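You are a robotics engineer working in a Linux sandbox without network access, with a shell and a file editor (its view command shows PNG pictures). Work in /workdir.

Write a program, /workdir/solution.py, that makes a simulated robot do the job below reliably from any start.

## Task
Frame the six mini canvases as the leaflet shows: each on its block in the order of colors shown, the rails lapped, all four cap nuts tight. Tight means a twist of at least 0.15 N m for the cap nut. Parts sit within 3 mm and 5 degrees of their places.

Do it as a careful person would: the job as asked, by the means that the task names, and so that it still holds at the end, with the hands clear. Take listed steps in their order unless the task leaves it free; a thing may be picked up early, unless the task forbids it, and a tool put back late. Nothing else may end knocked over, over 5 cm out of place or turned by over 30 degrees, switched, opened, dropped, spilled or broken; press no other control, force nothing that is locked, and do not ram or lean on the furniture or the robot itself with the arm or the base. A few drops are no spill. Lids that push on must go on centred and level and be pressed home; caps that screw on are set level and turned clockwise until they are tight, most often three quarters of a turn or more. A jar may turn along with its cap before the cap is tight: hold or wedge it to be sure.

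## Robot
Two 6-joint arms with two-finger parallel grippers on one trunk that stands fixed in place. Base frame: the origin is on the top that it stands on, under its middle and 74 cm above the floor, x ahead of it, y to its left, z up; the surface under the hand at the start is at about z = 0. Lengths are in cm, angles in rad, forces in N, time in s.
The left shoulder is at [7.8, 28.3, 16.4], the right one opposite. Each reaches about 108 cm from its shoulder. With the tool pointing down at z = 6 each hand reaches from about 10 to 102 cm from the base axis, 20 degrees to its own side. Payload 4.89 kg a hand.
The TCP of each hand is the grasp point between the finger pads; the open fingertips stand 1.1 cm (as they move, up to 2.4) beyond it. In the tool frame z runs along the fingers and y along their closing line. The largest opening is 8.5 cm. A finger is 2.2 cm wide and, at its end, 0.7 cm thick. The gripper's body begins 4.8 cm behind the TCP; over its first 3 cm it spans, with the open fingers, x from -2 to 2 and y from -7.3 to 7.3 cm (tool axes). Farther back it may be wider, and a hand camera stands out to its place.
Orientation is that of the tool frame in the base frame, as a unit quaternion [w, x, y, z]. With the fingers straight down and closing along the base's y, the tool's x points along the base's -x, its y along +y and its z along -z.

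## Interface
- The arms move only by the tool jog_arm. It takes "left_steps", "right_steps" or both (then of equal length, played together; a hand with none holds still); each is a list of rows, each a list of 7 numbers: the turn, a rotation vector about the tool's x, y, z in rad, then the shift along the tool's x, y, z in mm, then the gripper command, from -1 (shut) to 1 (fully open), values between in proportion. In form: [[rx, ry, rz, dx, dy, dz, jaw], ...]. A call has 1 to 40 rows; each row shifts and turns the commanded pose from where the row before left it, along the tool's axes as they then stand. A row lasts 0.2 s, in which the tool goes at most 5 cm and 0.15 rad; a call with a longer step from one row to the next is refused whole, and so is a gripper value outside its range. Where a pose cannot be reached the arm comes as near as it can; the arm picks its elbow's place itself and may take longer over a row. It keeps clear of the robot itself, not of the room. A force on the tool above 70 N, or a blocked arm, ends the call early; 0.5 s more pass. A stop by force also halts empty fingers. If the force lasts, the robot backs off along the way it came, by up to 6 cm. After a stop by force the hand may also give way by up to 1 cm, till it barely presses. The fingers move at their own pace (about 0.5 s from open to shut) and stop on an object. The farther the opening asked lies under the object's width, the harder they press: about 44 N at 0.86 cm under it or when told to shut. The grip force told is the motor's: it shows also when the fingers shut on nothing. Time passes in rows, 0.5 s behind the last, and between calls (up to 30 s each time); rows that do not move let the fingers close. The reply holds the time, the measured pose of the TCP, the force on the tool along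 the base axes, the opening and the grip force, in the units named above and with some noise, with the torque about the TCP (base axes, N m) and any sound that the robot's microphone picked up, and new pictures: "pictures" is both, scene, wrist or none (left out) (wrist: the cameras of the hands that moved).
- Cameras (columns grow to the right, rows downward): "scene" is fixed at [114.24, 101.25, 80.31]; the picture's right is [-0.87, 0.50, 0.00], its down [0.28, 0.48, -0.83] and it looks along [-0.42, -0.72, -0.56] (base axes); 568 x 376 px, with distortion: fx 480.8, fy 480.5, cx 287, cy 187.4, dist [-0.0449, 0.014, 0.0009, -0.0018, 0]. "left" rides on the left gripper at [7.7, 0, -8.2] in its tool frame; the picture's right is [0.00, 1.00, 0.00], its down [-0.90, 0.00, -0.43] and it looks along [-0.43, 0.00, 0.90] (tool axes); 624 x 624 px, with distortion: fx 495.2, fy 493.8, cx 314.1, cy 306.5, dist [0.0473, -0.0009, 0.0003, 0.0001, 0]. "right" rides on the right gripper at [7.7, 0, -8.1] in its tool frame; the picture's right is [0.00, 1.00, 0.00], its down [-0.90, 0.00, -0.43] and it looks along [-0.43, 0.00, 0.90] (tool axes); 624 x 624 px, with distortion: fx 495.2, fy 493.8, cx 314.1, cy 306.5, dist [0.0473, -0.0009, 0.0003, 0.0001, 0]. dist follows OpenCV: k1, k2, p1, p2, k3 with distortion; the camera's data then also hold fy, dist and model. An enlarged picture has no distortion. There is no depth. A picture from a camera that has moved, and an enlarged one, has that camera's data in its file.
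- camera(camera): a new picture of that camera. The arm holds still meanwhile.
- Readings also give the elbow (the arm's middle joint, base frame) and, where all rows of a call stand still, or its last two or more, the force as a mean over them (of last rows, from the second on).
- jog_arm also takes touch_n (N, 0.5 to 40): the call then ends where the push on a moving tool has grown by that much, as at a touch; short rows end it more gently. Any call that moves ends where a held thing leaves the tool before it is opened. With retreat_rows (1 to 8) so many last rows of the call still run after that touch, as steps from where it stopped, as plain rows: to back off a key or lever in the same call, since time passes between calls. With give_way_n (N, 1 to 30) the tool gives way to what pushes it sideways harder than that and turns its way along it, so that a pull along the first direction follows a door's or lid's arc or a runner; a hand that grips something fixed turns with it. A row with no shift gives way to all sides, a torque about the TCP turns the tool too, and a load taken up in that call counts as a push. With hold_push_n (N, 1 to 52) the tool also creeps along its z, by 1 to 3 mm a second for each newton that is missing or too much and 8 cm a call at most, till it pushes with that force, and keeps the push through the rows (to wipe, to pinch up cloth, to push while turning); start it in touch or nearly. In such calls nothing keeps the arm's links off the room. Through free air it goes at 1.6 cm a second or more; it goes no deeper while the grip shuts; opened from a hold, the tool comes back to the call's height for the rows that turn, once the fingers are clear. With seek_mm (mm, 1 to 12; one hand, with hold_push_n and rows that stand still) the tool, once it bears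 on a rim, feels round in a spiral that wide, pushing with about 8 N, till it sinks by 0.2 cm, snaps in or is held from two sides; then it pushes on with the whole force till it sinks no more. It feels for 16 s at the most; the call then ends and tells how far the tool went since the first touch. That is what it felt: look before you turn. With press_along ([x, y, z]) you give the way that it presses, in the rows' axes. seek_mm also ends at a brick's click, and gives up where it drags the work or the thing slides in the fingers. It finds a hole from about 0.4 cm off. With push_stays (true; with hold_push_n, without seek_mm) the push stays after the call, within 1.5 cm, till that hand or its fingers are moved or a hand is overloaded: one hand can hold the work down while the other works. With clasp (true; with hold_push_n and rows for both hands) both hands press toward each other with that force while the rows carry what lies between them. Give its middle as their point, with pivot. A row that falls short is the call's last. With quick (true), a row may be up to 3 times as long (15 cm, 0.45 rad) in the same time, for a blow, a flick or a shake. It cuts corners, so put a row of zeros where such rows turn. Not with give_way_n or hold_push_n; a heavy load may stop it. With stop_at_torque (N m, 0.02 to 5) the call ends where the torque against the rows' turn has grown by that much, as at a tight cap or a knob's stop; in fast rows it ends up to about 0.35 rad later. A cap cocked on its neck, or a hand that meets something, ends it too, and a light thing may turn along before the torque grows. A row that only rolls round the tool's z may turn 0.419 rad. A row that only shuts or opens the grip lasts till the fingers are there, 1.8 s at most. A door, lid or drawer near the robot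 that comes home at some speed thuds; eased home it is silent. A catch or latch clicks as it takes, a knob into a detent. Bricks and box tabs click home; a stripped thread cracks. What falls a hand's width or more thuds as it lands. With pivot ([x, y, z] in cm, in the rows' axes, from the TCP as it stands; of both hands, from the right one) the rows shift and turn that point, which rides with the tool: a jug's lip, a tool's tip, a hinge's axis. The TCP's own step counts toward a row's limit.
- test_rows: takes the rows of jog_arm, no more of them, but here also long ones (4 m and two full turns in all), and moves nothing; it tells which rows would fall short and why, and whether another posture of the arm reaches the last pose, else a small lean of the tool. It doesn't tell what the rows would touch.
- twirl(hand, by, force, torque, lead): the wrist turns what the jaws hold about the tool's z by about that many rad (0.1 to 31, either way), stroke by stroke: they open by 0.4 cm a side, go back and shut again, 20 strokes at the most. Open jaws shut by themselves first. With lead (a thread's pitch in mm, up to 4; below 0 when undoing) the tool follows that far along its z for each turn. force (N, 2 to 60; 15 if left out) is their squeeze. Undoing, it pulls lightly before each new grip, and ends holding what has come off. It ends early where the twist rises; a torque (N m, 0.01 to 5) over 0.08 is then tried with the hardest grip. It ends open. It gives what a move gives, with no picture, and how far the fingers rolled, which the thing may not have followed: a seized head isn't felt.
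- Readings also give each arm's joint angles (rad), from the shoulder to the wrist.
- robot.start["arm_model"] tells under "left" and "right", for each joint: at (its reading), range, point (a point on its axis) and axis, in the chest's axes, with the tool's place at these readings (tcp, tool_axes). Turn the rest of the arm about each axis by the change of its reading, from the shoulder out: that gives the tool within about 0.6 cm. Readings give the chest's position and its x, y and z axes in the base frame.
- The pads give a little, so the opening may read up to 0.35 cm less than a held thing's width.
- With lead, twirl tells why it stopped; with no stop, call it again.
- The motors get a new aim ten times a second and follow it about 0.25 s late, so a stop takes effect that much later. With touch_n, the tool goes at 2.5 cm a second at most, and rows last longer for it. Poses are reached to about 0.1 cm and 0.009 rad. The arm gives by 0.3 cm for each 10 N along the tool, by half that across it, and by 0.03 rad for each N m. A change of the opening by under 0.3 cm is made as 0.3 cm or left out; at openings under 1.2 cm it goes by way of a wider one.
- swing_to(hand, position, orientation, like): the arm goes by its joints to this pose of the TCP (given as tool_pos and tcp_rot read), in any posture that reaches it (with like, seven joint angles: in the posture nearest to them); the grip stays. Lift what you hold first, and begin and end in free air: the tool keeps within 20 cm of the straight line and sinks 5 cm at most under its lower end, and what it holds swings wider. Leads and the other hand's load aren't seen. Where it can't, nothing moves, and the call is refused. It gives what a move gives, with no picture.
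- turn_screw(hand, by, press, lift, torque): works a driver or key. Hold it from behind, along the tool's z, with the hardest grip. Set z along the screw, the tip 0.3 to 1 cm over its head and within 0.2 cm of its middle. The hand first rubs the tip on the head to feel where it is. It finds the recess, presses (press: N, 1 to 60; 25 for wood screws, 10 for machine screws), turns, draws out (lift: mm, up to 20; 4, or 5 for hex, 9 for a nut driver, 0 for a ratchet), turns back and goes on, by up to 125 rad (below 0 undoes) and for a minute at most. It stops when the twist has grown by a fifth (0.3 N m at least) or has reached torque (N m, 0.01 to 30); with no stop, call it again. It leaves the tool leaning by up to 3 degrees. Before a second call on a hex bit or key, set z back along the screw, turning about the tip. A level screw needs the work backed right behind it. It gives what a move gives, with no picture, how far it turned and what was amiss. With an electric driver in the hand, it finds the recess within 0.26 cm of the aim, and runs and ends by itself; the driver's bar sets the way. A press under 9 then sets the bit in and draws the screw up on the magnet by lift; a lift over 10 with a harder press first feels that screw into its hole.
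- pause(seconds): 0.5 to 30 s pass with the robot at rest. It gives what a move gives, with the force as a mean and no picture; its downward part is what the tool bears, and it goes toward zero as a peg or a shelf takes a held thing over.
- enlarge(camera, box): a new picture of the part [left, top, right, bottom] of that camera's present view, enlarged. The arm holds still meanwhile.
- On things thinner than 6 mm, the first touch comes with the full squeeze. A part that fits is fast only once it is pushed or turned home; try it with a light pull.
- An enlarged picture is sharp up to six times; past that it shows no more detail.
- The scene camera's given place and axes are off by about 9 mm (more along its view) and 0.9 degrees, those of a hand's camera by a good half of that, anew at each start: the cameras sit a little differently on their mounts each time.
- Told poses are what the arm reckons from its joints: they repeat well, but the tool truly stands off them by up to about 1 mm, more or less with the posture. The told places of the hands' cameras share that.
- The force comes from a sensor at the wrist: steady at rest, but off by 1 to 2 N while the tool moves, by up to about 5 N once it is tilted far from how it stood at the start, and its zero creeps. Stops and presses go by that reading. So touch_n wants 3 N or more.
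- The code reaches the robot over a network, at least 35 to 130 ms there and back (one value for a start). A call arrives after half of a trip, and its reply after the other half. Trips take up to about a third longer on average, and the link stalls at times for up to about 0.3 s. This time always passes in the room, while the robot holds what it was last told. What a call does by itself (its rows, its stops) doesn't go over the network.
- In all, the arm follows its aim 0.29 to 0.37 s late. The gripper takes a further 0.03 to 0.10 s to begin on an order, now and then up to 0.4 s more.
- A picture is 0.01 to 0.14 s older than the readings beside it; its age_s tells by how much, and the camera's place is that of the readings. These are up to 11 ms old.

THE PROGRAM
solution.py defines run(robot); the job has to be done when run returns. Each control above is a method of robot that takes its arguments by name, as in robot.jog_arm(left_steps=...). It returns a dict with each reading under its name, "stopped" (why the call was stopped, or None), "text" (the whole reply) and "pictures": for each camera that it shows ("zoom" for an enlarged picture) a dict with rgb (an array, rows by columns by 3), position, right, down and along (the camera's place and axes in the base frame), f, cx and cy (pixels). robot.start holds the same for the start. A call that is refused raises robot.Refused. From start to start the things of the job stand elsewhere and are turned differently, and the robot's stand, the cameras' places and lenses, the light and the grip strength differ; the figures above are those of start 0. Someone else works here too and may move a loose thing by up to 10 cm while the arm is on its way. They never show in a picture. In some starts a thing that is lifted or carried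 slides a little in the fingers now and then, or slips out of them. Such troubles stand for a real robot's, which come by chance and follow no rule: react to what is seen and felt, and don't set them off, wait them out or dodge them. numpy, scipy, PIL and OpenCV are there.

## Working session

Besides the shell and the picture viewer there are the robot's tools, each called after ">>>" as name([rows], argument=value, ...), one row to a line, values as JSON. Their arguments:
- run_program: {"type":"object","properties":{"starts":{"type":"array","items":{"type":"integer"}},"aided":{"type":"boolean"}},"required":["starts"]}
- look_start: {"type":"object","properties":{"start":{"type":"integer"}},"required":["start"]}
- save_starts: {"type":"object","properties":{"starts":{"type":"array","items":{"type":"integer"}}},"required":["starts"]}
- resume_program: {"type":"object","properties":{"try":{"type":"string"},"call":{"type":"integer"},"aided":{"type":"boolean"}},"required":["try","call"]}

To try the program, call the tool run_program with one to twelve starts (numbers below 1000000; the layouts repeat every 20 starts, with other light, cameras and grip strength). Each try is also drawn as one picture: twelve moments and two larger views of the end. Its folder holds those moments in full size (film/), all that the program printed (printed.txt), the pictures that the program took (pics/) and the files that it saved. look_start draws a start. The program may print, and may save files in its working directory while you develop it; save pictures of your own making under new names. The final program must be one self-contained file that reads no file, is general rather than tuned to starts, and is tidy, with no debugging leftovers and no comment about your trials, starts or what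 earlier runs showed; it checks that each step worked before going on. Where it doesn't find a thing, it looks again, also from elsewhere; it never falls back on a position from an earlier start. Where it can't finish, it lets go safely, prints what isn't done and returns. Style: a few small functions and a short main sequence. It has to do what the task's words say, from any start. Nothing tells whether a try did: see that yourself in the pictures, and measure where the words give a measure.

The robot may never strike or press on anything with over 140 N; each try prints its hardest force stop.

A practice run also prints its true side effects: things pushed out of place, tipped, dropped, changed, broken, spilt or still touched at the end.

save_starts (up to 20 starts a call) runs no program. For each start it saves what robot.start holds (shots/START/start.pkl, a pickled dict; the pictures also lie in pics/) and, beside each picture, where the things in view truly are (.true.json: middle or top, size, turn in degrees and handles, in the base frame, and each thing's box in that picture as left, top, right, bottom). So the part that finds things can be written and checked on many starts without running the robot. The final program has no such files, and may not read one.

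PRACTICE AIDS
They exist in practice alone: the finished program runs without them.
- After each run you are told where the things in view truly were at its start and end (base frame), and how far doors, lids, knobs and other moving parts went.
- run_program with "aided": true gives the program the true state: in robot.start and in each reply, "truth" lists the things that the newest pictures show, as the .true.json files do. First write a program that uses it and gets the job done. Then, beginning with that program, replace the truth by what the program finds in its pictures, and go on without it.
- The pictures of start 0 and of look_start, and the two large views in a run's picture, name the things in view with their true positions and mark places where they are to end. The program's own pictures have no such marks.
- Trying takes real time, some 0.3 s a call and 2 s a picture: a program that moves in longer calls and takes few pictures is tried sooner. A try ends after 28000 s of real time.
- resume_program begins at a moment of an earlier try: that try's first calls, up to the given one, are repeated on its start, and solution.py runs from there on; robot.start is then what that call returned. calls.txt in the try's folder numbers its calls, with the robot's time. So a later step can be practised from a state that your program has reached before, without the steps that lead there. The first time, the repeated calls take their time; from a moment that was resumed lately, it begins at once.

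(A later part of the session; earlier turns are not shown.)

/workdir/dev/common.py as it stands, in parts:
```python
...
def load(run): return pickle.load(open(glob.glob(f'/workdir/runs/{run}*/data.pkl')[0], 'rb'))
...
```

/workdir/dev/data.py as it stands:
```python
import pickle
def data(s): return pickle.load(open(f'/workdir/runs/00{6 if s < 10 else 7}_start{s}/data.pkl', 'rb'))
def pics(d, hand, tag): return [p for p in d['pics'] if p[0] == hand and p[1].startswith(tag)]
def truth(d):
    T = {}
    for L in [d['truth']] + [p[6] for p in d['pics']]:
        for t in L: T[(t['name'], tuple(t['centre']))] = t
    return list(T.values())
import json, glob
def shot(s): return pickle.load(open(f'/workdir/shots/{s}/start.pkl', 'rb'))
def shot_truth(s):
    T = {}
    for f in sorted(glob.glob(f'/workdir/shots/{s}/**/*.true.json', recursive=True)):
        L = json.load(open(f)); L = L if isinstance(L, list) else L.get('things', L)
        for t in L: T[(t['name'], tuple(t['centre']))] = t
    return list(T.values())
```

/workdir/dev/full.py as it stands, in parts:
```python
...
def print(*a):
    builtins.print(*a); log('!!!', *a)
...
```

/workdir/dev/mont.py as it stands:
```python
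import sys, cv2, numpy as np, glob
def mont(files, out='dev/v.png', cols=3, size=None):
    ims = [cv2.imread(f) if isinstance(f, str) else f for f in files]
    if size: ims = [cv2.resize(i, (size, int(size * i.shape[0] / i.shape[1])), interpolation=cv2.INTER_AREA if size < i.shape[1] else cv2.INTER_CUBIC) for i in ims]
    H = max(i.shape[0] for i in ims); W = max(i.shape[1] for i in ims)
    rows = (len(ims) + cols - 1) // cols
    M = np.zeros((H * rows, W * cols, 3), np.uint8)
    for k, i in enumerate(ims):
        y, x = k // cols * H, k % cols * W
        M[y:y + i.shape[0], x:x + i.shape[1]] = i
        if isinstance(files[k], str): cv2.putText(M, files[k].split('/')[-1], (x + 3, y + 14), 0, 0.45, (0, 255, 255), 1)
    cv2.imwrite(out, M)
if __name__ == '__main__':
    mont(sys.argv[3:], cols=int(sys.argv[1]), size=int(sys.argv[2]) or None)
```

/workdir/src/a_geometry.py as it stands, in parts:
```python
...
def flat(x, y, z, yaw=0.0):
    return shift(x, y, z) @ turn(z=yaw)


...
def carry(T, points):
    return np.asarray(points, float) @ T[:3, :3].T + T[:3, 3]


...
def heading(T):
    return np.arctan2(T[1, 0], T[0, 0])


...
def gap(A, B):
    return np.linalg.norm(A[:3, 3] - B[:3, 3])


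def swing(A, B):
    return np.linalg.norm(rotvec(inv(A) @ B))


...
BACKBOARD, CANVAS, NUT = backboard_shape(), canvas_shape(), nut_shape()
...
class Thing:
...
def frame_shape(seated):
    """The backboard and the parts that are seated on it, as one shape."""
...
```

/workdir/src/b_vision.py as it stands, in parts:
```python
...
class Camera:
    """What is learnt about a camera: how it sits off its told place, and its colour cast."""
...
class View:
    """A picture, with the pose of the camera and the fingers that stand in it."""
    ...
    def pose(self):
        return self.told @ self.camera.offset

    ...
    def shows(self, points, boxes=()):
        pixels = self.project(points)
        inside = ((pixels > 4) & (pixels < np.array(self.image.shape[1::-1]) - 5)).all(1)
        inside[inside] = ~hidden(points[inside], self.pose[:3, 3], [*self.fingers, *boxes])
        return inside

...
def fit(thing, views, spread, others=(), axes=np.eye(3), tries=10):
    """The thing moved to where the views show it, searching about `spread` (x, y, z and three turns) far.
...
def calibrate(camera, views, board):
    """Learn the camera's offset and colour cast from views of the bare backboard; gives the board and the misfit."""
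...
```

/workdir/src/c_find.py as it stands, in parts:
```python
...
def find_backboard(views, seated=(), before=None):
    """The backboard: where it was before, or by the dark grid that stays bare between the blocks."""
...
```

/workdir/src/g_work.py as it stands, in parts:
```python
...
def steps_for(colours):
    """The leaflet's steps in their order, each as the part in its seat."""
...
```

View /workdir/dev/v.png

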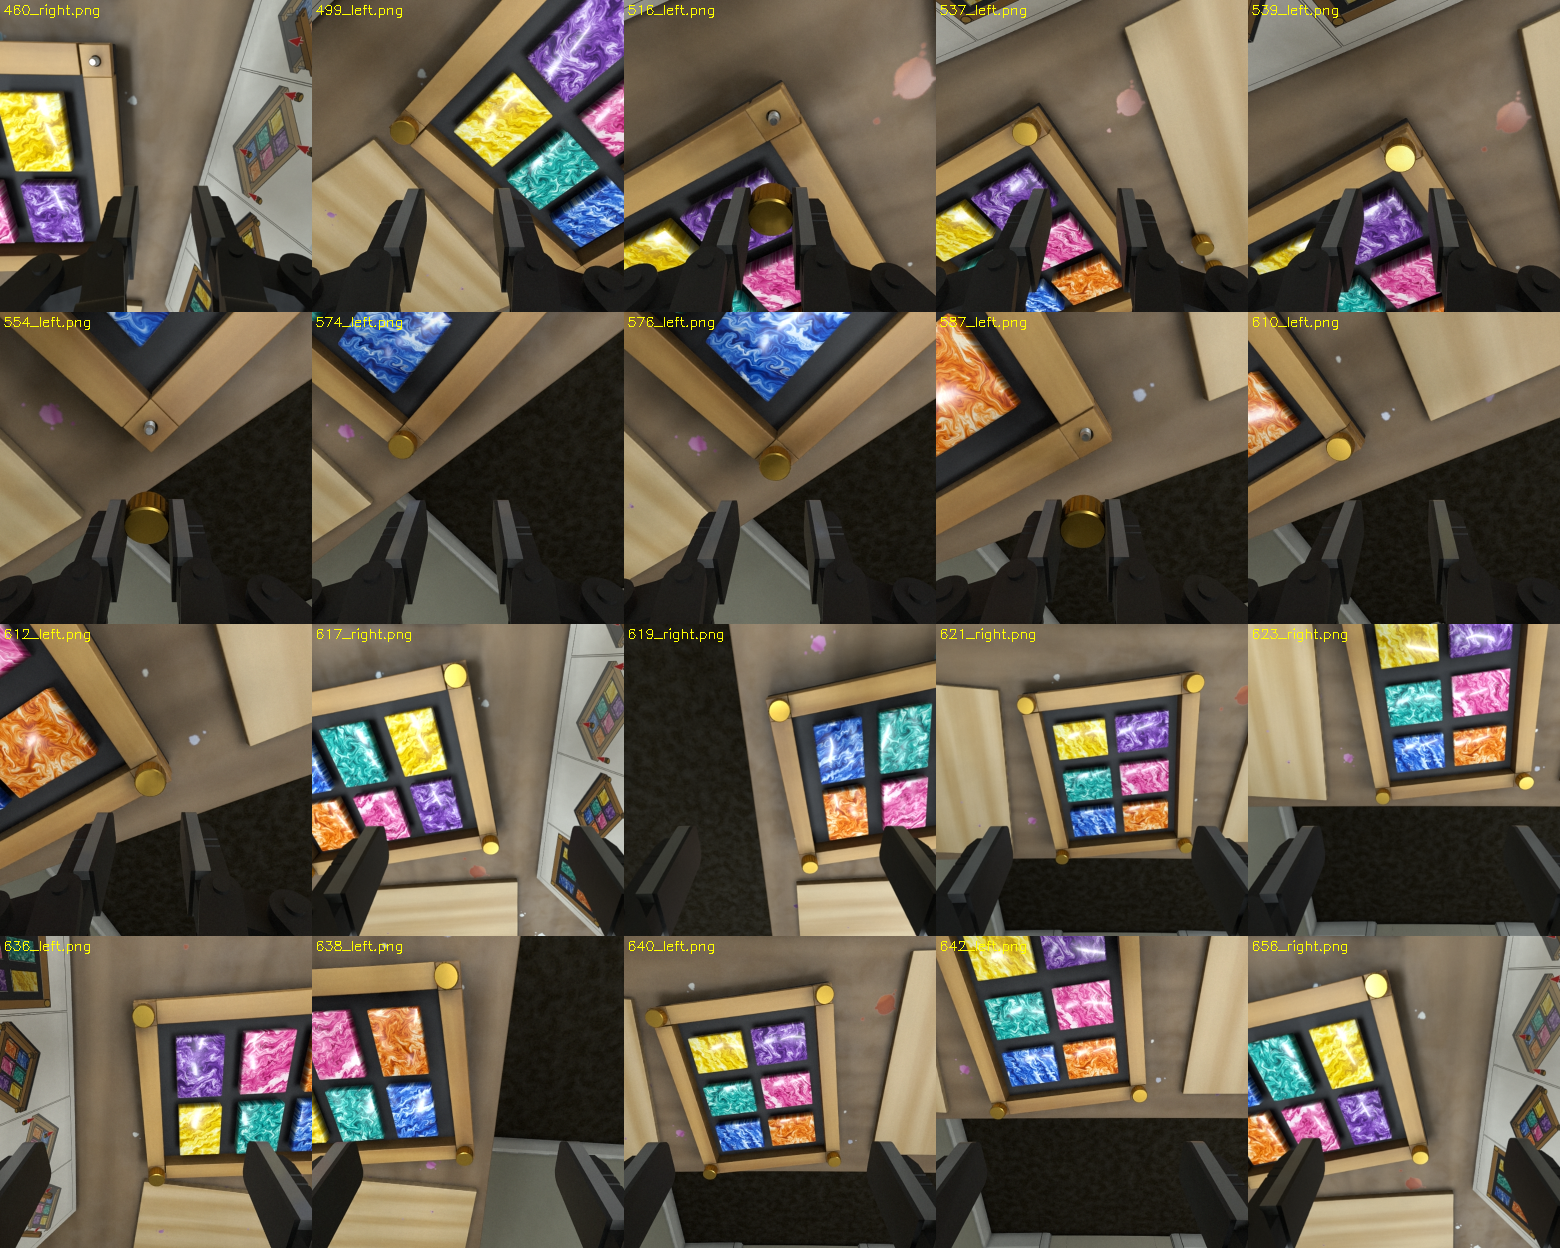

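```bash
cd /workdir && cat src/b_vision.py && cat dev/common.py dev/t_rev.py 2>/dev/null | head -80
```

```text
# ---------------------------------------------------------------- pictures

class Camera:
    """What is learnt about a camera: how it sits off its told place, and its colour cast."""

    def __init__(self):
        self.offset = np.eye(4)
        self.cast = np.zeros(2)


class View:
    """A picture, with the pose of the camera and the fingers that stand in it."""

    def __init__(self, picture, camera, tool=None, opening=FULL_OPENING):
        self.camera, self.tool = camera, tool
        self.image = cv2.GaussianBlur(picture["rgb"].astype(np.float32), (0, 0), 0.7)
        self.told = shift(*picture["position"])
        self.told[:3, :3] = Rotation.from_matrix(np.c_[picture["right"], picture["down"], picture["along"]]).as_matrix()
        self.focal = np.array([picture["f"], picture.get("fy", picture["f"])])
        self.centre = np.array([picture["cx"], picture["cy"]])
        self.dist = picture.get("dist", np.zeros(5))
        self.fingers = [] if tool is None else [(tool @ T, half + 0.1) for T, half in finger_boxes(opening)]

    @property
    def pose(self):
        return self.told @ self.camera.offset

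    def project(self, points, pose=None):
        local = carry(inv(self.pose if pose is None else pose), points)
        depth = np.maximum(local[..., 2], 0.1)
        x, y = local[..., 0] / depth, local[..., 1] / depth
        k1, k2, p1, p2, k3 = self.dist
        r2 = np.minimum(x * x + y * y, 2)
        radial = 1 + r2 * (k1 + r2 * (k2 + r2 * k3))
        return np.stack([x * radial + 2 * p1 * x * y + p2 * (r2 + 2 * x * x),
                         y * radial + 2 * p2 * x * y + p1 * (r2 + 2 * y * y)], -1) * self.focal + self.centre

    def shows(self, points, boxes=()):
        pixels = self.project(points)
        inside = ((pixels > 4) & (pixels < np.array(self.image.shape[1::-1]) - 5)).all(1)
        inside[inside] = ~hidden(points[inside], self.pose[:3, 3], [*self.fingers, *boxes])
        return inside

    def sample(self, pixels):
        pixels = pixels.astype(np.float32)
        return cv2.remap(self.image, pixels[..., 0], pixels[..., 1], cv2.INTER_LINEAR, borderMode=cv2.BORDER_REPLICATE)

    def colours(self, points):
        """Warmth (yellow against blue), redness (red against green) and lightness at rows of points."""
        r, g, b = np.moveaxis(np.log(self.sample(self.project(points)) + 10), -1, 0)
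        return np.stack([(r + g) / 2 - b - self.camera.cast[0], r - g - self.camera.cast[1], (r + g + b) / 3], -1)


# ---------------------------------------------------------------- fitting a shape to the edges in pictures

PROFILE_STEP = 0.5


def visible_edges(view, shape, pose, boxes):
    """The edge points that the view shows (shape's frame), their normals in the picture, and which are outline."""
    sight = carry(inv(pose), view.pose[:3, 3]) - shape.points
    front_a, front_b = (sight * shape.face_a).sum(1) > 0, (sight * shape.face_b).sum(1) > 0
    outline = front_a != front_b
    keep = outline | (front_a & shape.crease)
    keep[keep] = view.shows(carry(pose, shape.points[keep]), [*shape.boxes_at(pose, -0.08), *boxes])
    facing, rim = unit(shape.face_a + shape.face_b)[keep], unit(np.cross(shape.tangents, sight))[keep]
    rim *= np.where((rim * facing).sum(1, keepdims=True) < 0, -1, 1)
    points = shape.cores[keep] + shape.rounding * np.where(outline[keep, None], rim, facing)
    pixels = view.project(carry(pose, points))
    along, outward = (view.project(carry(pose, points + 0.01 * way)) - pixels for way in (shape.tangents[keep], rim))
    normals = unit(along[:, ::-1] * [1, -1])
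    return points, normals * np.where((normals * outward).sum(1, keepdims=True) < 0, -1, 1), outline[keep]


def edge_evidence(view, pixels, normals, outline, reach):
    """How much the picture looks like an edge (0 to 1) at each step along each normal; mere shading counts less."""
    steps = np.arange(-reach - 8, reach + 8.1, PROFILE_STEP)
    lines = pixels[:, None] + normals[:, None] * steps[:, None]
    across = normals[:, None, ::-1] * [1, -1]
    profile = sum(view.sample(lines + k * across) for k in (-1.3, 0, 1.3)) / 3
    level = ndimage.uniform_filter1d(profile, 13, axis=1) + 20
    slopes = np.gradient(profile, PROFILE_STEP, axis=1) / level
    slope = np.linalg.norm(slopes - 0.5 * slopes.mean(2, keepdims=True), axis=2)
    peak = ndimage.maximum_filter1d(slope, 7, axis=1) + 1e-6
    beyond = np.roll(ndimage.uniform_filter1d(slope, 7, axis=1), -10, axis=1) * outline[:, None]
    evidence = (slope / peak) ** 2 * peak ** 2 / (peak ** 2 + 0.025 ** 2 + 2 * beyond ** 2)
    return (evidence * np.where(outline, 1.0, 0.6)[:, None])[:, 16:-16]


def edge_problem(shape, pose, views, boxes, spread, axes):
    """For all visible edge points: how each moves along its normal with the pose, and the evidence there."""
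    found = []
    for view in views:
        points, normals, outline = visible_edges(view, shape, pose, boxes)
        if len(points):
            pixels = view.project(carry(pose, points))
            moves = [view.project(carry(nudged(pose, 1e-3 * way, axes), points)) - pixels for way in np.eye(6)]
            found.append((view, pixels, normals, outline, (np.array(moves) * normals).sum(2).T * 1e3))
    if not found:
        return np.zeros((0, 6)), np.zeros((0, 1)), np.zeros(0)
    motion = np.concatenate([f[4] for f in found])
    reach = int(np.clip(2.2 * np.percentile(np.linalg.norm(motion * spread, axis=1), 90) + 3, 4, 70))
    evidence = np.concatenate([edge_evidence(*f[:4], reach) for f in found])
    return motion, evidence, np.where(np.concatenate([f[3] for f in found]), 1.0, 0.6)


def search_step(motion, evidence, spread, rng):
    """The change of pose that gathers most evidence, by ever narrower random search."""
    rows, middle = np.arange(len(motion)), evidence.shape[1] // 2
    mean, scale = np.zeros(6), np.diag(spread)
    for _ in range(6):
        trials = mean + rng.standard_normal((400, 6)) @ scale.T
        blur = 0.25 * np.median(np.linalg.norm(motion @ scale, axis=1)) / PROFILE_STEP
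        widened = ndimage.maximum_filter1d(evidence, 2 * int(blur) + 1, axis=1)
        soft = ndimage.gaussian_filter1d(widened, max(blur / 2, 1.0), axis=1)
        columns = np.clip(np.round(trials @ motion.T / PROFILE_STEP).astype(int) + middle, 0, 2 * middle)
        best = trials[np.argsort(-soft[rows, columns].sum(1))[:30]]
        mean = best[:10].mean(0)
        scale = np.linalg.cholesky(np.cov(best.T) + np.diag(0.03 * spread + 1e-6) ** 2)
    return mean


def polish_step(motion, evidence, spread):
    """The change of pose that lays each edge point on the nearest edge in the picture."""
    steps = (np.arange(evidence.shape[1]) - evidence.shape[1] // 2) * PROFILE_STEP
    change = np.zeros(6)
    for window in np.geomspace(1.5, 0.7, 12):
        pull = evidence * np.exp(-0.5 * ((steps - (motion @ change)[:, None]) / window) ** 2)
        weight = pull.sum(1) + 1e-9
        target = pull @ steps / weight
        change = np.linalg.solve(motion.T * weight @ motion + np.diag(5 / (spread + 1e-6) ** 2),
                                 motion.T @ (weight * target))
    return change


def descend(thing, views, spread, boxes, axes, rounds, rng):
    """One search for the thing, in rounds that look this share of the spread far; a share of 0 only polishes."""
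    pose = thing.pose
    for share in rounds:
        motion, evidence, worth = edge_problem(thing.shape, pose, views, boxes, spread * share, axes)
        if len(motion) < 20:
            return thing.at(pose, 0.0)
        step = search_step(motion, evidence, spread * share, rng) if share else polish_step(motion, evidence, spread)
        pose = nudged(pose, step, axes)
    columns = np.round(motion @ step / PROFILE_STEP).astype(int)[:, None] + evidence.shape[1] // 2 + np.arange(-2, 3)
    confirmed = np.take_along_axis(evidence, np.clip(columns, 0, evidence.shape[1] - 1), 1).max(1).sum() / worth.sum()
    if_uncovered = sum(len(visible_edges(view, thing.shape, pose, [])[0]) for view in views)
    return thing.at(pose, confirmed * len(motion) / max(len(motion), 0.75 * if_uncovered))


def fit(thing, views, spread, others=(), axes=np.eye(3), tries=10):
    """The thing moved to where the views show it, searching about `spread` (x, y, z and three turns) far.

    Its score is the share of its edges that the pictures confirm, and less if the others cover much of it.
    """
    search = (views, np.array(spread, float), boxes_of(others, 0.05), axes)
    rng = np.random.default_rng(0)
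    found = descend(thing, *search, (0.15, 0, 0), rng)
    for attempt in range(tries):
        start = thing.at(nudged(thing.pose, min(attempt, 1) * rng.uniform(-1.2, 1.2, 6) * spread, axes))
        found = best([found, descend(start, *search, (1, 0.35, 0, 0), rng)])
        found = best([found, descend(found, *search, (0.4, 0, 0), rng)])
        if found.score > 0.94 - 0.015 * attempt:
            break
    return found


def best(things):
    return max(things, key=lambda thing: thing.score, default=None)


def calibrate(camera, views, board):
    """Learn the camera's offset and colour cast from views of the bare backboard; gives the board and the misfit."""
    sightings = []
    for view in views:
        seen = fit(board, [view], (0.7, 0.7, 0.5, 0.01, 0.01, 0.03), tries=2)
        if seen.score > 0.5:
            points, normals, _ = visible_edges(view, BACKBOARD, seen.pose, [])
            sightings.append((view, points, normals, view.project(carry(seen.pose, points))))
    if len(sightings) < max(4, len(views) - 1):
        return board, np.inf

    def misfit(x):
        pose, offset = nudged(board.pose, x[:6]), nudged(np.eye(4), x[6:])
        edges = [((view.project(carry(pose, points), view.told @ offset) - pixels) * normals).sum(1)
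                 / np.sqrt(len(points)) / 0.12 for view, points, normals, pixels in sightings]
        return np.concatenate([*edges, [pose[2, 3] / 0.06], pose[2, :2] / 0.002, x[6:9] / 0.5, x[9:] / 0.015])

    result = least_squares(misfit, np.zeros(12), x_scale=[1, 1, 1, 0.03, 0.03, 0.03] * 2)
    pose, camera.offset = nudged(board.pose, result.x[:6]), nudged(np.eye(4), result.x[6:])
    bare = carry(pose, [[(x, y, PLATE_TOP) for x in (-3.5, 3.5) for y in np.linspace(-8, 8, 17)]])
    camera.cast = camera.cast + np.median([view.colours(bare)[0, :, :2] for view in views], axis=(0, 1))
    return board.at(flat(*pose[:2, 3], 0, heading(pose)), 1.0), 0.12 * np.sqrt(2 * result.cost / len(sightings))
import sys, glob, time, os
sys.path.insert(0, '/workdir/dev')
from data import *; from mont import mont
exec(compile(''.join(open(f).read() for f in sorted(glob.glob('/workdir/src/[a-y]_*.py'))), 'sol', 'exec'))
np.set_printoptions(precision=3, suppress=True, linewidth=170)
def mkview(p, cam):
    T = shift(*p[2]); T[:3, :3] = p[3]
    return View(p[5], cam, T, p[4])
def draw(view, things, scale=1.0, fingers=False, others=()):
    im = cv2.resize(np.clip(view.image, 0, 255).astype(np.uint8)[..., ::-1], None, fx=scale, fy=scale, interpolation=cv2.INTER_CUBIC)
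    for t in things:
        pts, n, o = visible_edges(view, t.shape, t.pose, boxes_of(others))
        for u, k in zip((view.project(carry(t.pose, pts)) + .5) * scale - .5, o):
            cv2.circle(im, tuple(np.round(u * 16).astype(int).tolist()), 12, (0, 255, 0) if k else (255, 0, 255), -1, cv2.LINE_AA, 4)
        u = view.project(t.pose[:3, 3]) * scale
        if np.abs(u).max() < 3000: cv2.putText(im, f'{t.name} {t.score:.2f}', tuple(u.astype(int).tolist()), 0, .4, (255, 255, 255), 1)
    if fingers:
        for T, h in view.fingers:
            P = carry(T, np.array(list(product((-1, 1), repeat=3))) * (h - .1))
            cv2.polylines(im, [cv2.convexHull((view.project(P) * scale).astype(np.int32))], True, (0, 200, 255), 1)
    return im
def load(run): return pickle.load(open(glob.glob(f'/workdir/runs/{run}*/data.pkl')[0], 'rb'))
def camera_of(t, r):
    c = Camera(); c.offset = nudged(np.eye(4), np.r_[t, r]); return c
def crop(view, things, centre, half, scale, **k):
    im = draw(view, things, scale, **k); u = (view.project(np.array(centre, float)) * scale).astype(int); h = int(half * scale)
    im = cv2.copyMakeBorder(im, h, h, h, h, cv2.BORDER_CONSTANT)
    u = np.clip(u, 0, im.shape[0] - 2 * h)
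    return im[u[1]:u[1] + 2 * h, u[0]:u[0] + 2 * h]
from t_n import *
steps = steps_for([None] * 6)
for run in sys.argv[1:]:
    for get, board, n in surveys(run)[1::2]:
        if n == 0: continue
        views = get(); seated = riding(board.pose, steps[:n]); row = []
        for c in seated[:6]:
            seen = identify(CANVAS, c.pose, views, [board] + [s for s in seated if s is not c]); off = (inv(c.pose) @ seen.pose)[:3, 3]
            row.append(f'{seen.score:.2f}' + ('' if sits(seen, c.pose) else f'!{np.round(off, 2)}{np.degrees(lean(seen.pose)):.0f}'))
        print(run, n, *row, flush=True)
```

```bash
cd /workdir && F=runs/035_start15694/film && python3 dev/mont.py 3 520 $F/{00_0s,03_202s,04_346s,05_568s,06_1026s,07_1433s,08_1822s,09_2148s,11_3270s}.png
```

```text
(no output)
```

View /workdir/dev/v.png

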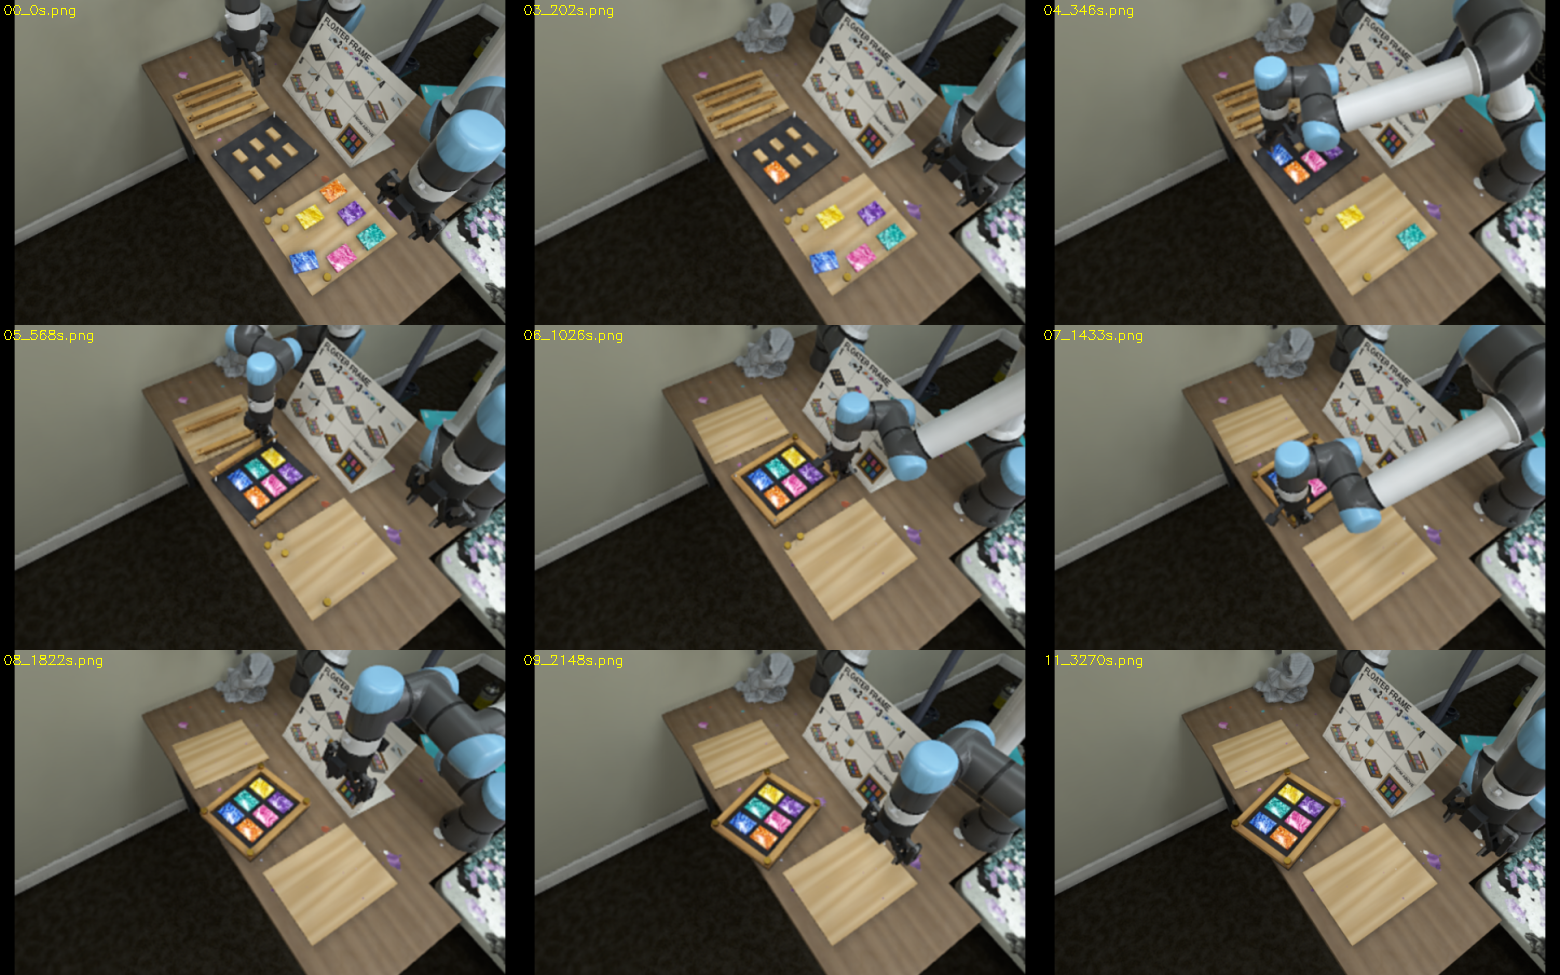

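```bash
cd /workdir && cat > dev/t_drift.py <<'EOF'
import json
from common import *
from PIL import Image
run = sys.argv[1]; x0, y0, a0 = map(float, sys.argv[2:5]); first = int(sys.argv[5]); last = int(sys.argv[6])
files = sorted((f for f in glob.glob(f'/workdir/runs/{run}/pics/*.png') if 'scene' not in f), key=lambda f: int(os.path.basename(f).split('_')[0]))
times = [float(l.split()[1]) for l in open(f'/workdir/runs/{run}/calls.txt') if l.split()[3] == 'camera']
cams = dict(left=Camera(), right=Camera())
def view(f):
    p = json.load(open(f[:-3] + 'json')); p['rgb'] = np.array(Image.open(f).convert('RGB'))
    return View(p, cams[f.split('_')[-1][:-4]])
files = files[2:]
print(len(files), len(times))
num = lambda f: int(os.path.basename(f).split('_')[0])
board = Thing('b', BACKBOARD, flat(x0, y0, 0, np.radians(a0)))
for side in cams:
    vs = []
    for f in files[:45]:
        if side in f:
            v = view(f)
            if v.shows(carry(board.pose, [[0, 0, 2.2]])).all() and gap(v.pose, board.pose) < 36 and fit(board, [v], (0.7, 0.7, 0.5, 0.01, 0.01, 0.03), tries=1).score > 0.6: vs.append(v)
    b, mis = calibrate(cams[side], vs[:8], board); print(side, len(vs), b.pose[:2, 3], mis)
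steps = steps_for([None] * 6)
frame = Thing('f', frame_shape(steps[:10]), board.pose)
for f, t in zip(files, times):
    if first <= num(f) <= last:
        v = view(f)
        if not v.shows(carry(frame.pose, [[x, y, 2.2] for x in (-10, 0, 10) for y in (-8, 0, 8)])).sum() >= 3: continue
        g = fit(frame, [v], (1.2, 1.2, 0, 0, 0, 0.05), tries=3)
        if g.score > 0.45: frame = g
        print(os.path.basename(f), t, g.pose[:2, 3], round(np.degrees(heading(g.pose)), 1), round(g.score, 2), 'cam z', round(v.pose[2, 3]), flush=True)
EOF
cd dev && timeout 550 python3 t_drift.py 035_start15694 54.7 -0.1 -173 455 1000
```

```text
500 500
left 13 [54.685 -0.14 ] 0.3831324924134927
right 10 [54.651 -0.17 ] 0.15962540659372076
460_right.png 652.1 [54.612 -0.236] -173.1 0.67 cam z 23
462_right.png 653.3 [54.611 -0.19 ] -172.9 0.68 cam z 19
499_left.png 857.2 [54.562 -0.166] -173.3 0.78 cam z 24
501_left.png 858.6 [54.581 -0.184] -173.3 0.67 cam z 20
516_left.png 882.2 [54.587 -0.174] -173.1 0.55 cam z 17
537_left.png 1078.1 [54.566 -0.171] -173.3 0.55 cam z 23
539_left.png 1079.2 [54.588 -0.193] -173.4 0.58 cam z 20
617_right.png 1574.7 [54.779 -0.202] -173.1 0.75 cam z 29
619_right.png 1576.8 [54.817 -0.206] -172.9 0.75 cam z 29
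621_right.png 1580.2 [54.855 -0.181] -172.8 0.76 cam z 36
623_right.png 1581.8 [54.941 -0.201] -172.7 0.78 cam z 36
625_right.png 1583.5 [54.917 -0.225] -172.8 0.7 cam z 36
636_left.png 1595.0 [55.154 -0.257] -172.5 0.73 cam z 28
638_left.png 1597.4 [55.151 -0.186] -172.3 0.75 cam z 28
640_left.png 1600.7 [55.254 -0.146] -172.3 0.77 cam z 35
642_left.png 1602.5 [55.266 -0.179] -172.1 0.8 cam z 35
644_left.png 1605.1 [55.31  -0.123] -172.5 0.73 cam z 35
646_left.png 1607.5 [55.309 -0.138] -172.4 0.77 cam z 35
656_right.png 1647.6 [55.899 -0.097] -171.1 0.71 cam z 29
658_right.png 1649.7 [55.886 -0.116] -171.1 0.74 cam z 29
660_right.png 1653.4 [55.975 -0.104] -171.1 0.75 cam z 32
662_right.png 1655.0 [55.971 -0.106] -170.9 0.76 cam z 32
664_right.png 1656.7 [55.996 -0.083] -170.8 0.72 cam z 32
666_right.png 1658.3 [56.095 -0.13 ] -170.8 0.74 cam z 32
675_left.png 1668.2 [56.233 -0.08 ] -170.8 0.73 cam z 28
677_left.png 1671.3 [56.289 -0.062] -170.6 0.74 cam z 28
679_left.png 1675.7 [56.327 -0.024] -170.7 0.77 cam z 31
681_left.png 1677.3 [56.329 -0.061] -170.4 0.76 cam z 31
683_left.png 1679.2 [56.388 -0.033] -170.6 0.73 cam z 31
685_left.png 1680.8 [56.396 -0.04 ] -170.4 0.78 cam z 31
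694_right.png 1720.4 [56.951  0.013] -169.3 0.71 cam z 29
696_right.png 1722.6 [56.96   0.003] -169.3 0.73 cam z 29
698_right.png 1725.9 [57.038  0.032] -169.2 0.74 cam z 41
700_right.png 1727.5 [57.054  0.052] -169.3 0.78 cam z 41
703_right.png 1729.2 [57.067 -0.003] -169.1 0.71 cam z 41
705_right.png 1730.8 [57.083 -0.009] -169.2 0.72 cam z 41
714_left.png 1739.7 [57.283  0.072] -169.0 0.74 cam z 28
716_left.png 1742.0 [57.313  0.051] -168.8 0.76 cam z 28
718_left.png 1745.4 [57.372  0.073] -168.8 0.77 cam z 40
720_left.png 1747.0 [57.426  0.096] -168.7 0.81 cam z 40
722_left.png 1748.7 [57.431  0.068] -168.6 0.7 cam z 40
724_left.png 1751.2 [57.483  0.066] -168.6 0.82 cam z 40
733_right.png 1791.2 [58.002  0.191] -167.6 0.72 cam z 29
735_right.png 1793.5 [58.024  0.128] -167.5 0.71 cam z 29
737_right.png 1797.1 [58.08   0.182] -167.4 0.75 cam z 36
739_right.png 1798.6 [58.119  0.172] -167.3 0.77 cam z 36
741_right.png 1800.6 [58.133  0.147] -167.3 0.69 cam z 36
743_right.png 1802.1 [58.169  0.133] -167.4 0.68 cam z 36
752_left.png 1811.6 [58.36   0.213] -167.1 0.76 cam z 28
754_left.png 1814.7 [58.406  0.185] -166.9 0.75 cam z 28
756_left.png 1818.2 [58.473  0.221] -166.9 0.77 cam z 35
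758_left.png 1819.8 [58.5    0.253] -166.8 0.8 cam z 35
761_left.png 1822.4 [58.598  0.175] -166.8 0.73 cam z 35
763_left.png 1824.8 [58.61   0.218] -166.6 0.79 cam z 35
772_right.png 1865.2 [59.1    0.357] -165.7 0.7 cam z 29
774_right.png 1867.4 [59.122  0.327] -165.6 0.72 cam z 29
776_right.png 1870.9 [59.231  0.356] -165.5 0.76 cam z 32
778_right.png 1872.5 [59.253  0.357] -165.4 0.78 cam z 32
780_right.png 1874.4 [59.244  0.344] -165.4 0.7 cam z 32
782_right.png 1875.9 [59.315  0.323] -165.4 0.74 cam z 32
791_left.png 1885.6 [59.495  0.425] -165.2 0.76 cam z 28
793_left.png 1887.9 [59.519  0.401] -165.0 0.75 cam z 28
795_left.png 1891.5 [59.601  0.425] -165.1 0.73 cam z 31
797_left.png 1893.9 [59.616  0.463] -164.9 0.79 cam z 31
799_left.png 1896.5 [59.689  0.439] -164.9 0.72 cam z 31
801_left.png 1899.0 [59.666  0.438] -164.8 0.79 cam z 31
811_right.png 1939.6 [60.261  0.589] -163.7 0.7 cam z 29
813_right.png 1941.8 [60.306  0.571] -163.7 0.72 cam z 29
815_right.png 1945.2 [60.398  0.582] -163.5 0.74 cam z 41
817_right.png 1947.0 [60.375  0.59 ] -163.7 0.79 cam z 41
819_right.png 1948.7 [60.347  0.628] -163.2 0.69 cam z 41
821_right.png 1950.5 [60.368  0.577] -163.5 0.71 cam z 41
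830_left.png 1959.8 [60.643  0.633] -163.2 0.74 cam z 28
832_left.png 1961.9 [60.655  0.618] -162.9 0.74 cam z 28
834_left.png 1965.6 [60.768  0.688] -163.1 0.76 cam z 40
836_left.png 1968.0 [60.803  0.644] -162.9 0.78 cam z 40
838_left.png 1970.6 [60.872  0.664] -162.7 0.69 cam z 40
840_left.png 1972.2 [60.878  0.659] -162.8 0.77 cam z 40
849_right.png 2011.6 [61.334  0.798] -161.6 0.68 cam z 29
851_right.png 2013.7 [61.394  0.806] -161.5 0.71 cam z 29
853_right.png 2017.3 [61.443  0.752] -161.3 0.72 cam z 36
855_right.png 2018.9 [61.49   0.818] -161.4 0.79 cam z 36
857_right.png 2020.6 [61.464  0.806] -161.1 0.69 cam z 36
859_right.png 2022.2 [61.484  0.789] -161.3 0.66 cam z 36
868_left.png 2032.0 [61.722  0.843] -160.9 0.75 cam z 28
870_left.png 2035.0 [61.709  0.776] -160.4 0.72 cam z 28
873_left.png 2038.8 [61.827  0.874] -160.7 0.76 cam z 35
875_left.png 2040.3 [61.869  0.876] -160.6 0.83 cam z 35
877_left.png 2042.2 [61.918  0.865] -160.4 0.67 cam z 35
879_left.png 2043.8 [61.911  0.839] -160.4 0.81 cam z 35
888_right.png 2085.0 [62.021  0.91 ] -160.2 0.69 cam z 29
890_right.png 2088.4 [62.037  0.898] -160.0 0.75 cam z 32
892_right.png 2089.9 [62.038  0.908] -160.1 0.78 cam z 32
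894_right.png 2091.9 [62.048  0.922] -160.0 0.72 cam z 32
896_right.png 2093.4 [62.022  0.919] -160.2 0.74 cam z 32
905_left.png 2103.3 [62.079  0.888] -160.1 0.78 cam z 28
907_left.png 2105.5 [62.009  0.85 ] -160.0 0.68 cam z 28
909_left.png 2109.1 [62.096  0.93 ] -160.1 0.73 cam z 31
911_left.png 2110.6 [62.105  0.927] -160.1 0.79 cam z 31
913_left.png 2112.5 [62.117  0.927] -160.0 0.72 cam z 31
915_left.png 2114.1 [62.093  0.882] -159.9 0.79 cam z 31
925_right.png 2153.8 [62.011  0.955] -160.0 0.69 cam z 29
927_right.png 2157.0 [62.049  0.897] -160.0 0.73 cam z 41
929_right.png 2158.5 [62.073  0.892] -160.1 0.77 cam z 41
931_right.png 2160.4 [61.991  0.901] -160.0 0.71 cam z 41
933_right.png 2162.0 [62.021  0.885] -160.2 0.69 cam z 41
942_left.png 2171.3 [62.094  0.897] -160.1 0.79 cam z 28
944_left.png 2173.6 [62.005  0.84 ] -160.0 0.67 cam z 28
946_left.png 2177.2 [62.115  0.922] -160.2 0.76 cam z 40
948_left.png 2178.8 [62.119  0.881] -160.1 0.79 cam z 40
950_left.png 2181.4 [62.169  0.902] -159.9 0.68 cam z 40
952_left.png 2183.8 [62.149  0.9  ] -160.1 0.77 cam z 40
961_right.png 2223.9 [62.026  0.962] -160.2 0.7 cam z 29
963_right.png 2227.0 [62.059  0.894] -160.1 0.73 cam z 36
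965_right.png 2228.6 [62.055  0.894] -160.1 0.81 cam z 36
967_right.png 2230.4 [62.005  0.914] -160.0 0.71 cam z 36
969_right.png 2231.9 [62.028  0.893] -160.2 0.64 cam z 36
978_left.png 2242.2 [62.082  0.925] -160.1 0.79 cam z 28
980_left.png 2244.5 [61.959  0.867] -160.0 0.66 cam z 28
982_left.png 2249.0 [62.106  0.907] -160.1 0.76 cam z 35
984_left.png 2250.5 [62.134  0.915] -160.1 0.83 cam z 35
986_left.png 2252.3 [62.19   0.883] -159.9 0.67 cam z 35
988_left.png 2253.9 [62.148  0.901] -160.0 0.81 cam z 35
998_right.png 2293.4 [62.03  0.93] -160.1 0.7 cam z 29
1000_right.png 2296.7 [62.046  0.894] -160.0 0.75 cam z 32
```

```bash
cd /workdir && cat > dev/t_drift2.py <<'EOF'
import json
from common import *
from PIL import Image
from multiprocessing import Pool
END = {'034_start1200':None}
def job(run):
    files = sorted((f for f in glob.glob(f'{run}/pics/*.png') if 'scene' not in f), key=lambda f: int(os.path.basename(f).split('_')[0]))[2:]
    calls = [l.split() for l in open(f'{run}/calls.txt')]
    times = [float(l[1]) for l in calls if l[3] == 'camera']
    tw = [(float(l[1]), float(l[1]) - float(p[1])) for p, l in zip(calls, calls[1:]) if l[3] == 'twirl']
    cams = dict(left=Camera(), right=Camera())
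    def view(f):
        p = json.load(open(f[:-3] + 'json')); p['rgb'] = np.array(Image.open(f).convert('RGB'))
        return View(p, cams[f.split('_')[-1][:-4]])
    steps = steps_for([None] * 6)
    late = [(f, t) for f, t in zip(files, times) if t > tw[-1][0] + 8][:16]
    rs = [(view(f), t) for f, t in late if 'right' in f]
    ls = [(view(f), t) for f, t in late if 'left' in f]
    early = [view(f) for f in files[1:14]]
    board = find_backboard(early)
    for side in cams:
        vs = []
        for f in files[:48]:
            if side in f:
                v = view(f)
                if v.shows(carry(board.pose, [[0, 0, 2.2]])).all() and gap(v.pose, board.pose) < 36 and fit(board, [v], (0.7, 0.7, 0.5, 0.01, 0.01, 0.03), tries=1).score > 0.6: vs.append(v)
        board, mis = calibrate(cams[side], vs[:8], board)
    out = []
    for group in (rs[:3], ls[:3]):
        g = fit(Thing('f', frame_shape(steps), board.pose), [v for v, _ in group], (1.0, 1.0, 0, 0, 0, 0.04), tries=4)
        out.append((np.mean([t for _, t in group]), g))
    (t0, a), (t1, b) = out
    return f"{os.path.basename(run)} start->end {(a.pose - board.pose)[:2, 3]} {np.degrees(swing(a.pose, board.pose)):.1f}  creep mm/s {10 * gap(a.pose, b.pose) / (t1 - t0):.3f} deg/s {np.degrees(swing(a.pose, b.pose)) / (t1 - t0):.3f} sc {a.score:.2f} {b.score:.2f} end-last {float(calls[-1][1]) - tw[-1][0]:.0f}s twirls " + ' '.join(f'{d:.0f}' for _, d in tw)
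if __name__ == '__main__':
    with Pool(6) as p:
        for r in p.imap(job, sorted(sum((glob.glob(f'/workdir/runs/{a}*') for a in sys.argv[1:]), []))): print(r, flush=True)
EOF
nproc; cd dev && OMP_NUM_THREADS=1 timeout 560 python3 t_drift2.py 034 035
```

```text
2
034_start10109 start->end [-0.125  0.109] 0.4  creep mm/s 0.032 deg/s 0.004 sc 0.77 0.81 end-last 129s twirls 61 60 35 62 70 22 62 59 34 61 69 23
034_start1200 start->end [-1.243  0.044] 3.0  creep mm/s 0.056 deg/s 0.002 sc 0.83 0.84 end-last 132s twirls 63 61 32 61 60 33 63 60 33 62 60 34
034_start2341 start->end [-0.26  0.08] 0.2  creep mm/s 0.073 deg/s 0.012 sc 0.84 0.76 end-last 127s twirls 62 61 33 62 70 21 63 60 32 62 60 33
034_start3462 start->end [-0.244  0.244] 0.2  creep mm/s 0.042 deg/s 0.002 sc 0.81 0.78 end-last 128s twirls 63 60 46 62 60 70 62 60 76 70 12 62 60 59 21
034_start4583 start->end [-0.192  0.093] 0.2  creep mm/s 0.022 deg/s 0.000 sc 0.81 0.79 end-last 92s twirls 61 59 34 62 60 33 62 59 33 62 60 32
034_start5604 start->end [-0.169  0.075] 0.0  creep mm/s 0.050 deg/s 0.003 sc 0.82 0.79 end-last 126s twirls 61 68 23 60 69 23 60 68 23 61 70 23
034_start6725 start->end [-0.24   0.073] 0.0  creep mm/s 0.022 deg/s 0.004 sc 0.84 0.78 end-last 100s twirls 62 60 33 62 60 32 62 60 33 62 59 32
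034_start7846 start->end [-0.062  0.004] 0.3  creep mm/s 0.039 deg/s 0.004 sc 0.79 0.84 end-last 94s twirls 61 59 33 62 70 21 62 60 33 63 69 21
034_start8967 start->end [-0.145 -0.062] 0.3  creep mm/s 0.098 deg/s 0.004 sc 0.77 0.81 end-last 129s twirls 60 69 21 62 68 19 60 68 21 61 60 31
034_start9088 start->end [-0.367  0.094] 0.2  creep mm/s 0.024 deg/s 0.001 sc 0.80 0.79 end-last 126s twirls 61 69 23 61 59 31 62 70 21 62 59 31
035_start11210 start->end [-0.214  0.029] 0.0  creep mm/s 0.058 deg/s 0.003 sc 0.77 0.76 end-last 126s twirls 60 68 23 60 69 46 62 69 24 61 69 22
035_start12331 start->end [-0.31   0.123] 0.1  creep mm/s 0.031 deg/s 0.001 sc 0.80 0.76 end-last 126s twirls 62 60 32 61 60 32 62 69 23 61 60 32
035_start13452 start->end [-0.326  0.206] 0.0  creep mm/s 0.034 deg/s 0.003 sc 0.79 0.80 end-last 92s twirls 61 69 23 62 59 32 61 69 24 62 60 32
035_start14573 start->end [-0.319  0.035] 0.1  creep mm/s 0.040 deg/s 0.003 sc 0.79 0.75 end-last 127s twirls 62 69 24 63 61 70 62 60 32 61 61 63
035_start15694 start->end [ 0.166 -0.021] 0.0  creep mm/s 0.177 deg/s 0.026 sc 0.84 0.81 end-last 1710s twirls 62 59 35 61 69 44 61 59 34 62 69 65 56
035_start16815 start->end [-0.278  0.065] 0.0  creep mm/s 0.038 deg/s 0.004 sc 0.79 0.81 end-last 92s twirls 62 60 33 63 59 32 63 60 32 61 60 33
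035_start17936 start->end [-0.346  0.084] 0.1  creep mm/s 0.060 deg/s 0.001 sc 0.81 0.84 end-last 128s twirls 63 62 33 62 60 33 62 60 34 62 60 33
035_start19057 start->end [-0.27   0.029] 0.2  creep mm/s 0.015 deg/s 0.001 sc 0.81 0.80 end-last 130s twirls 62 70 24 62 69 66 22 62 59 45 62 70 75
035_start20178 start->end [-0.234  0.04 ] 0.2  creep mm/s 0.021 deg/s 0.001 sc 0.79 0.80 end-last 127s twirls 63 60 65 63 61 34 63 60 62 63 61 65 54
035_start21299 start->end [-0.279 -0.001] 0.2  creep mm/s 0.055 deg/s 0.005 sc 0.80 0.81 end-last 129s twirls 61 67 22 62 69 46 60 69 23 62 67 64 61 64 12
```

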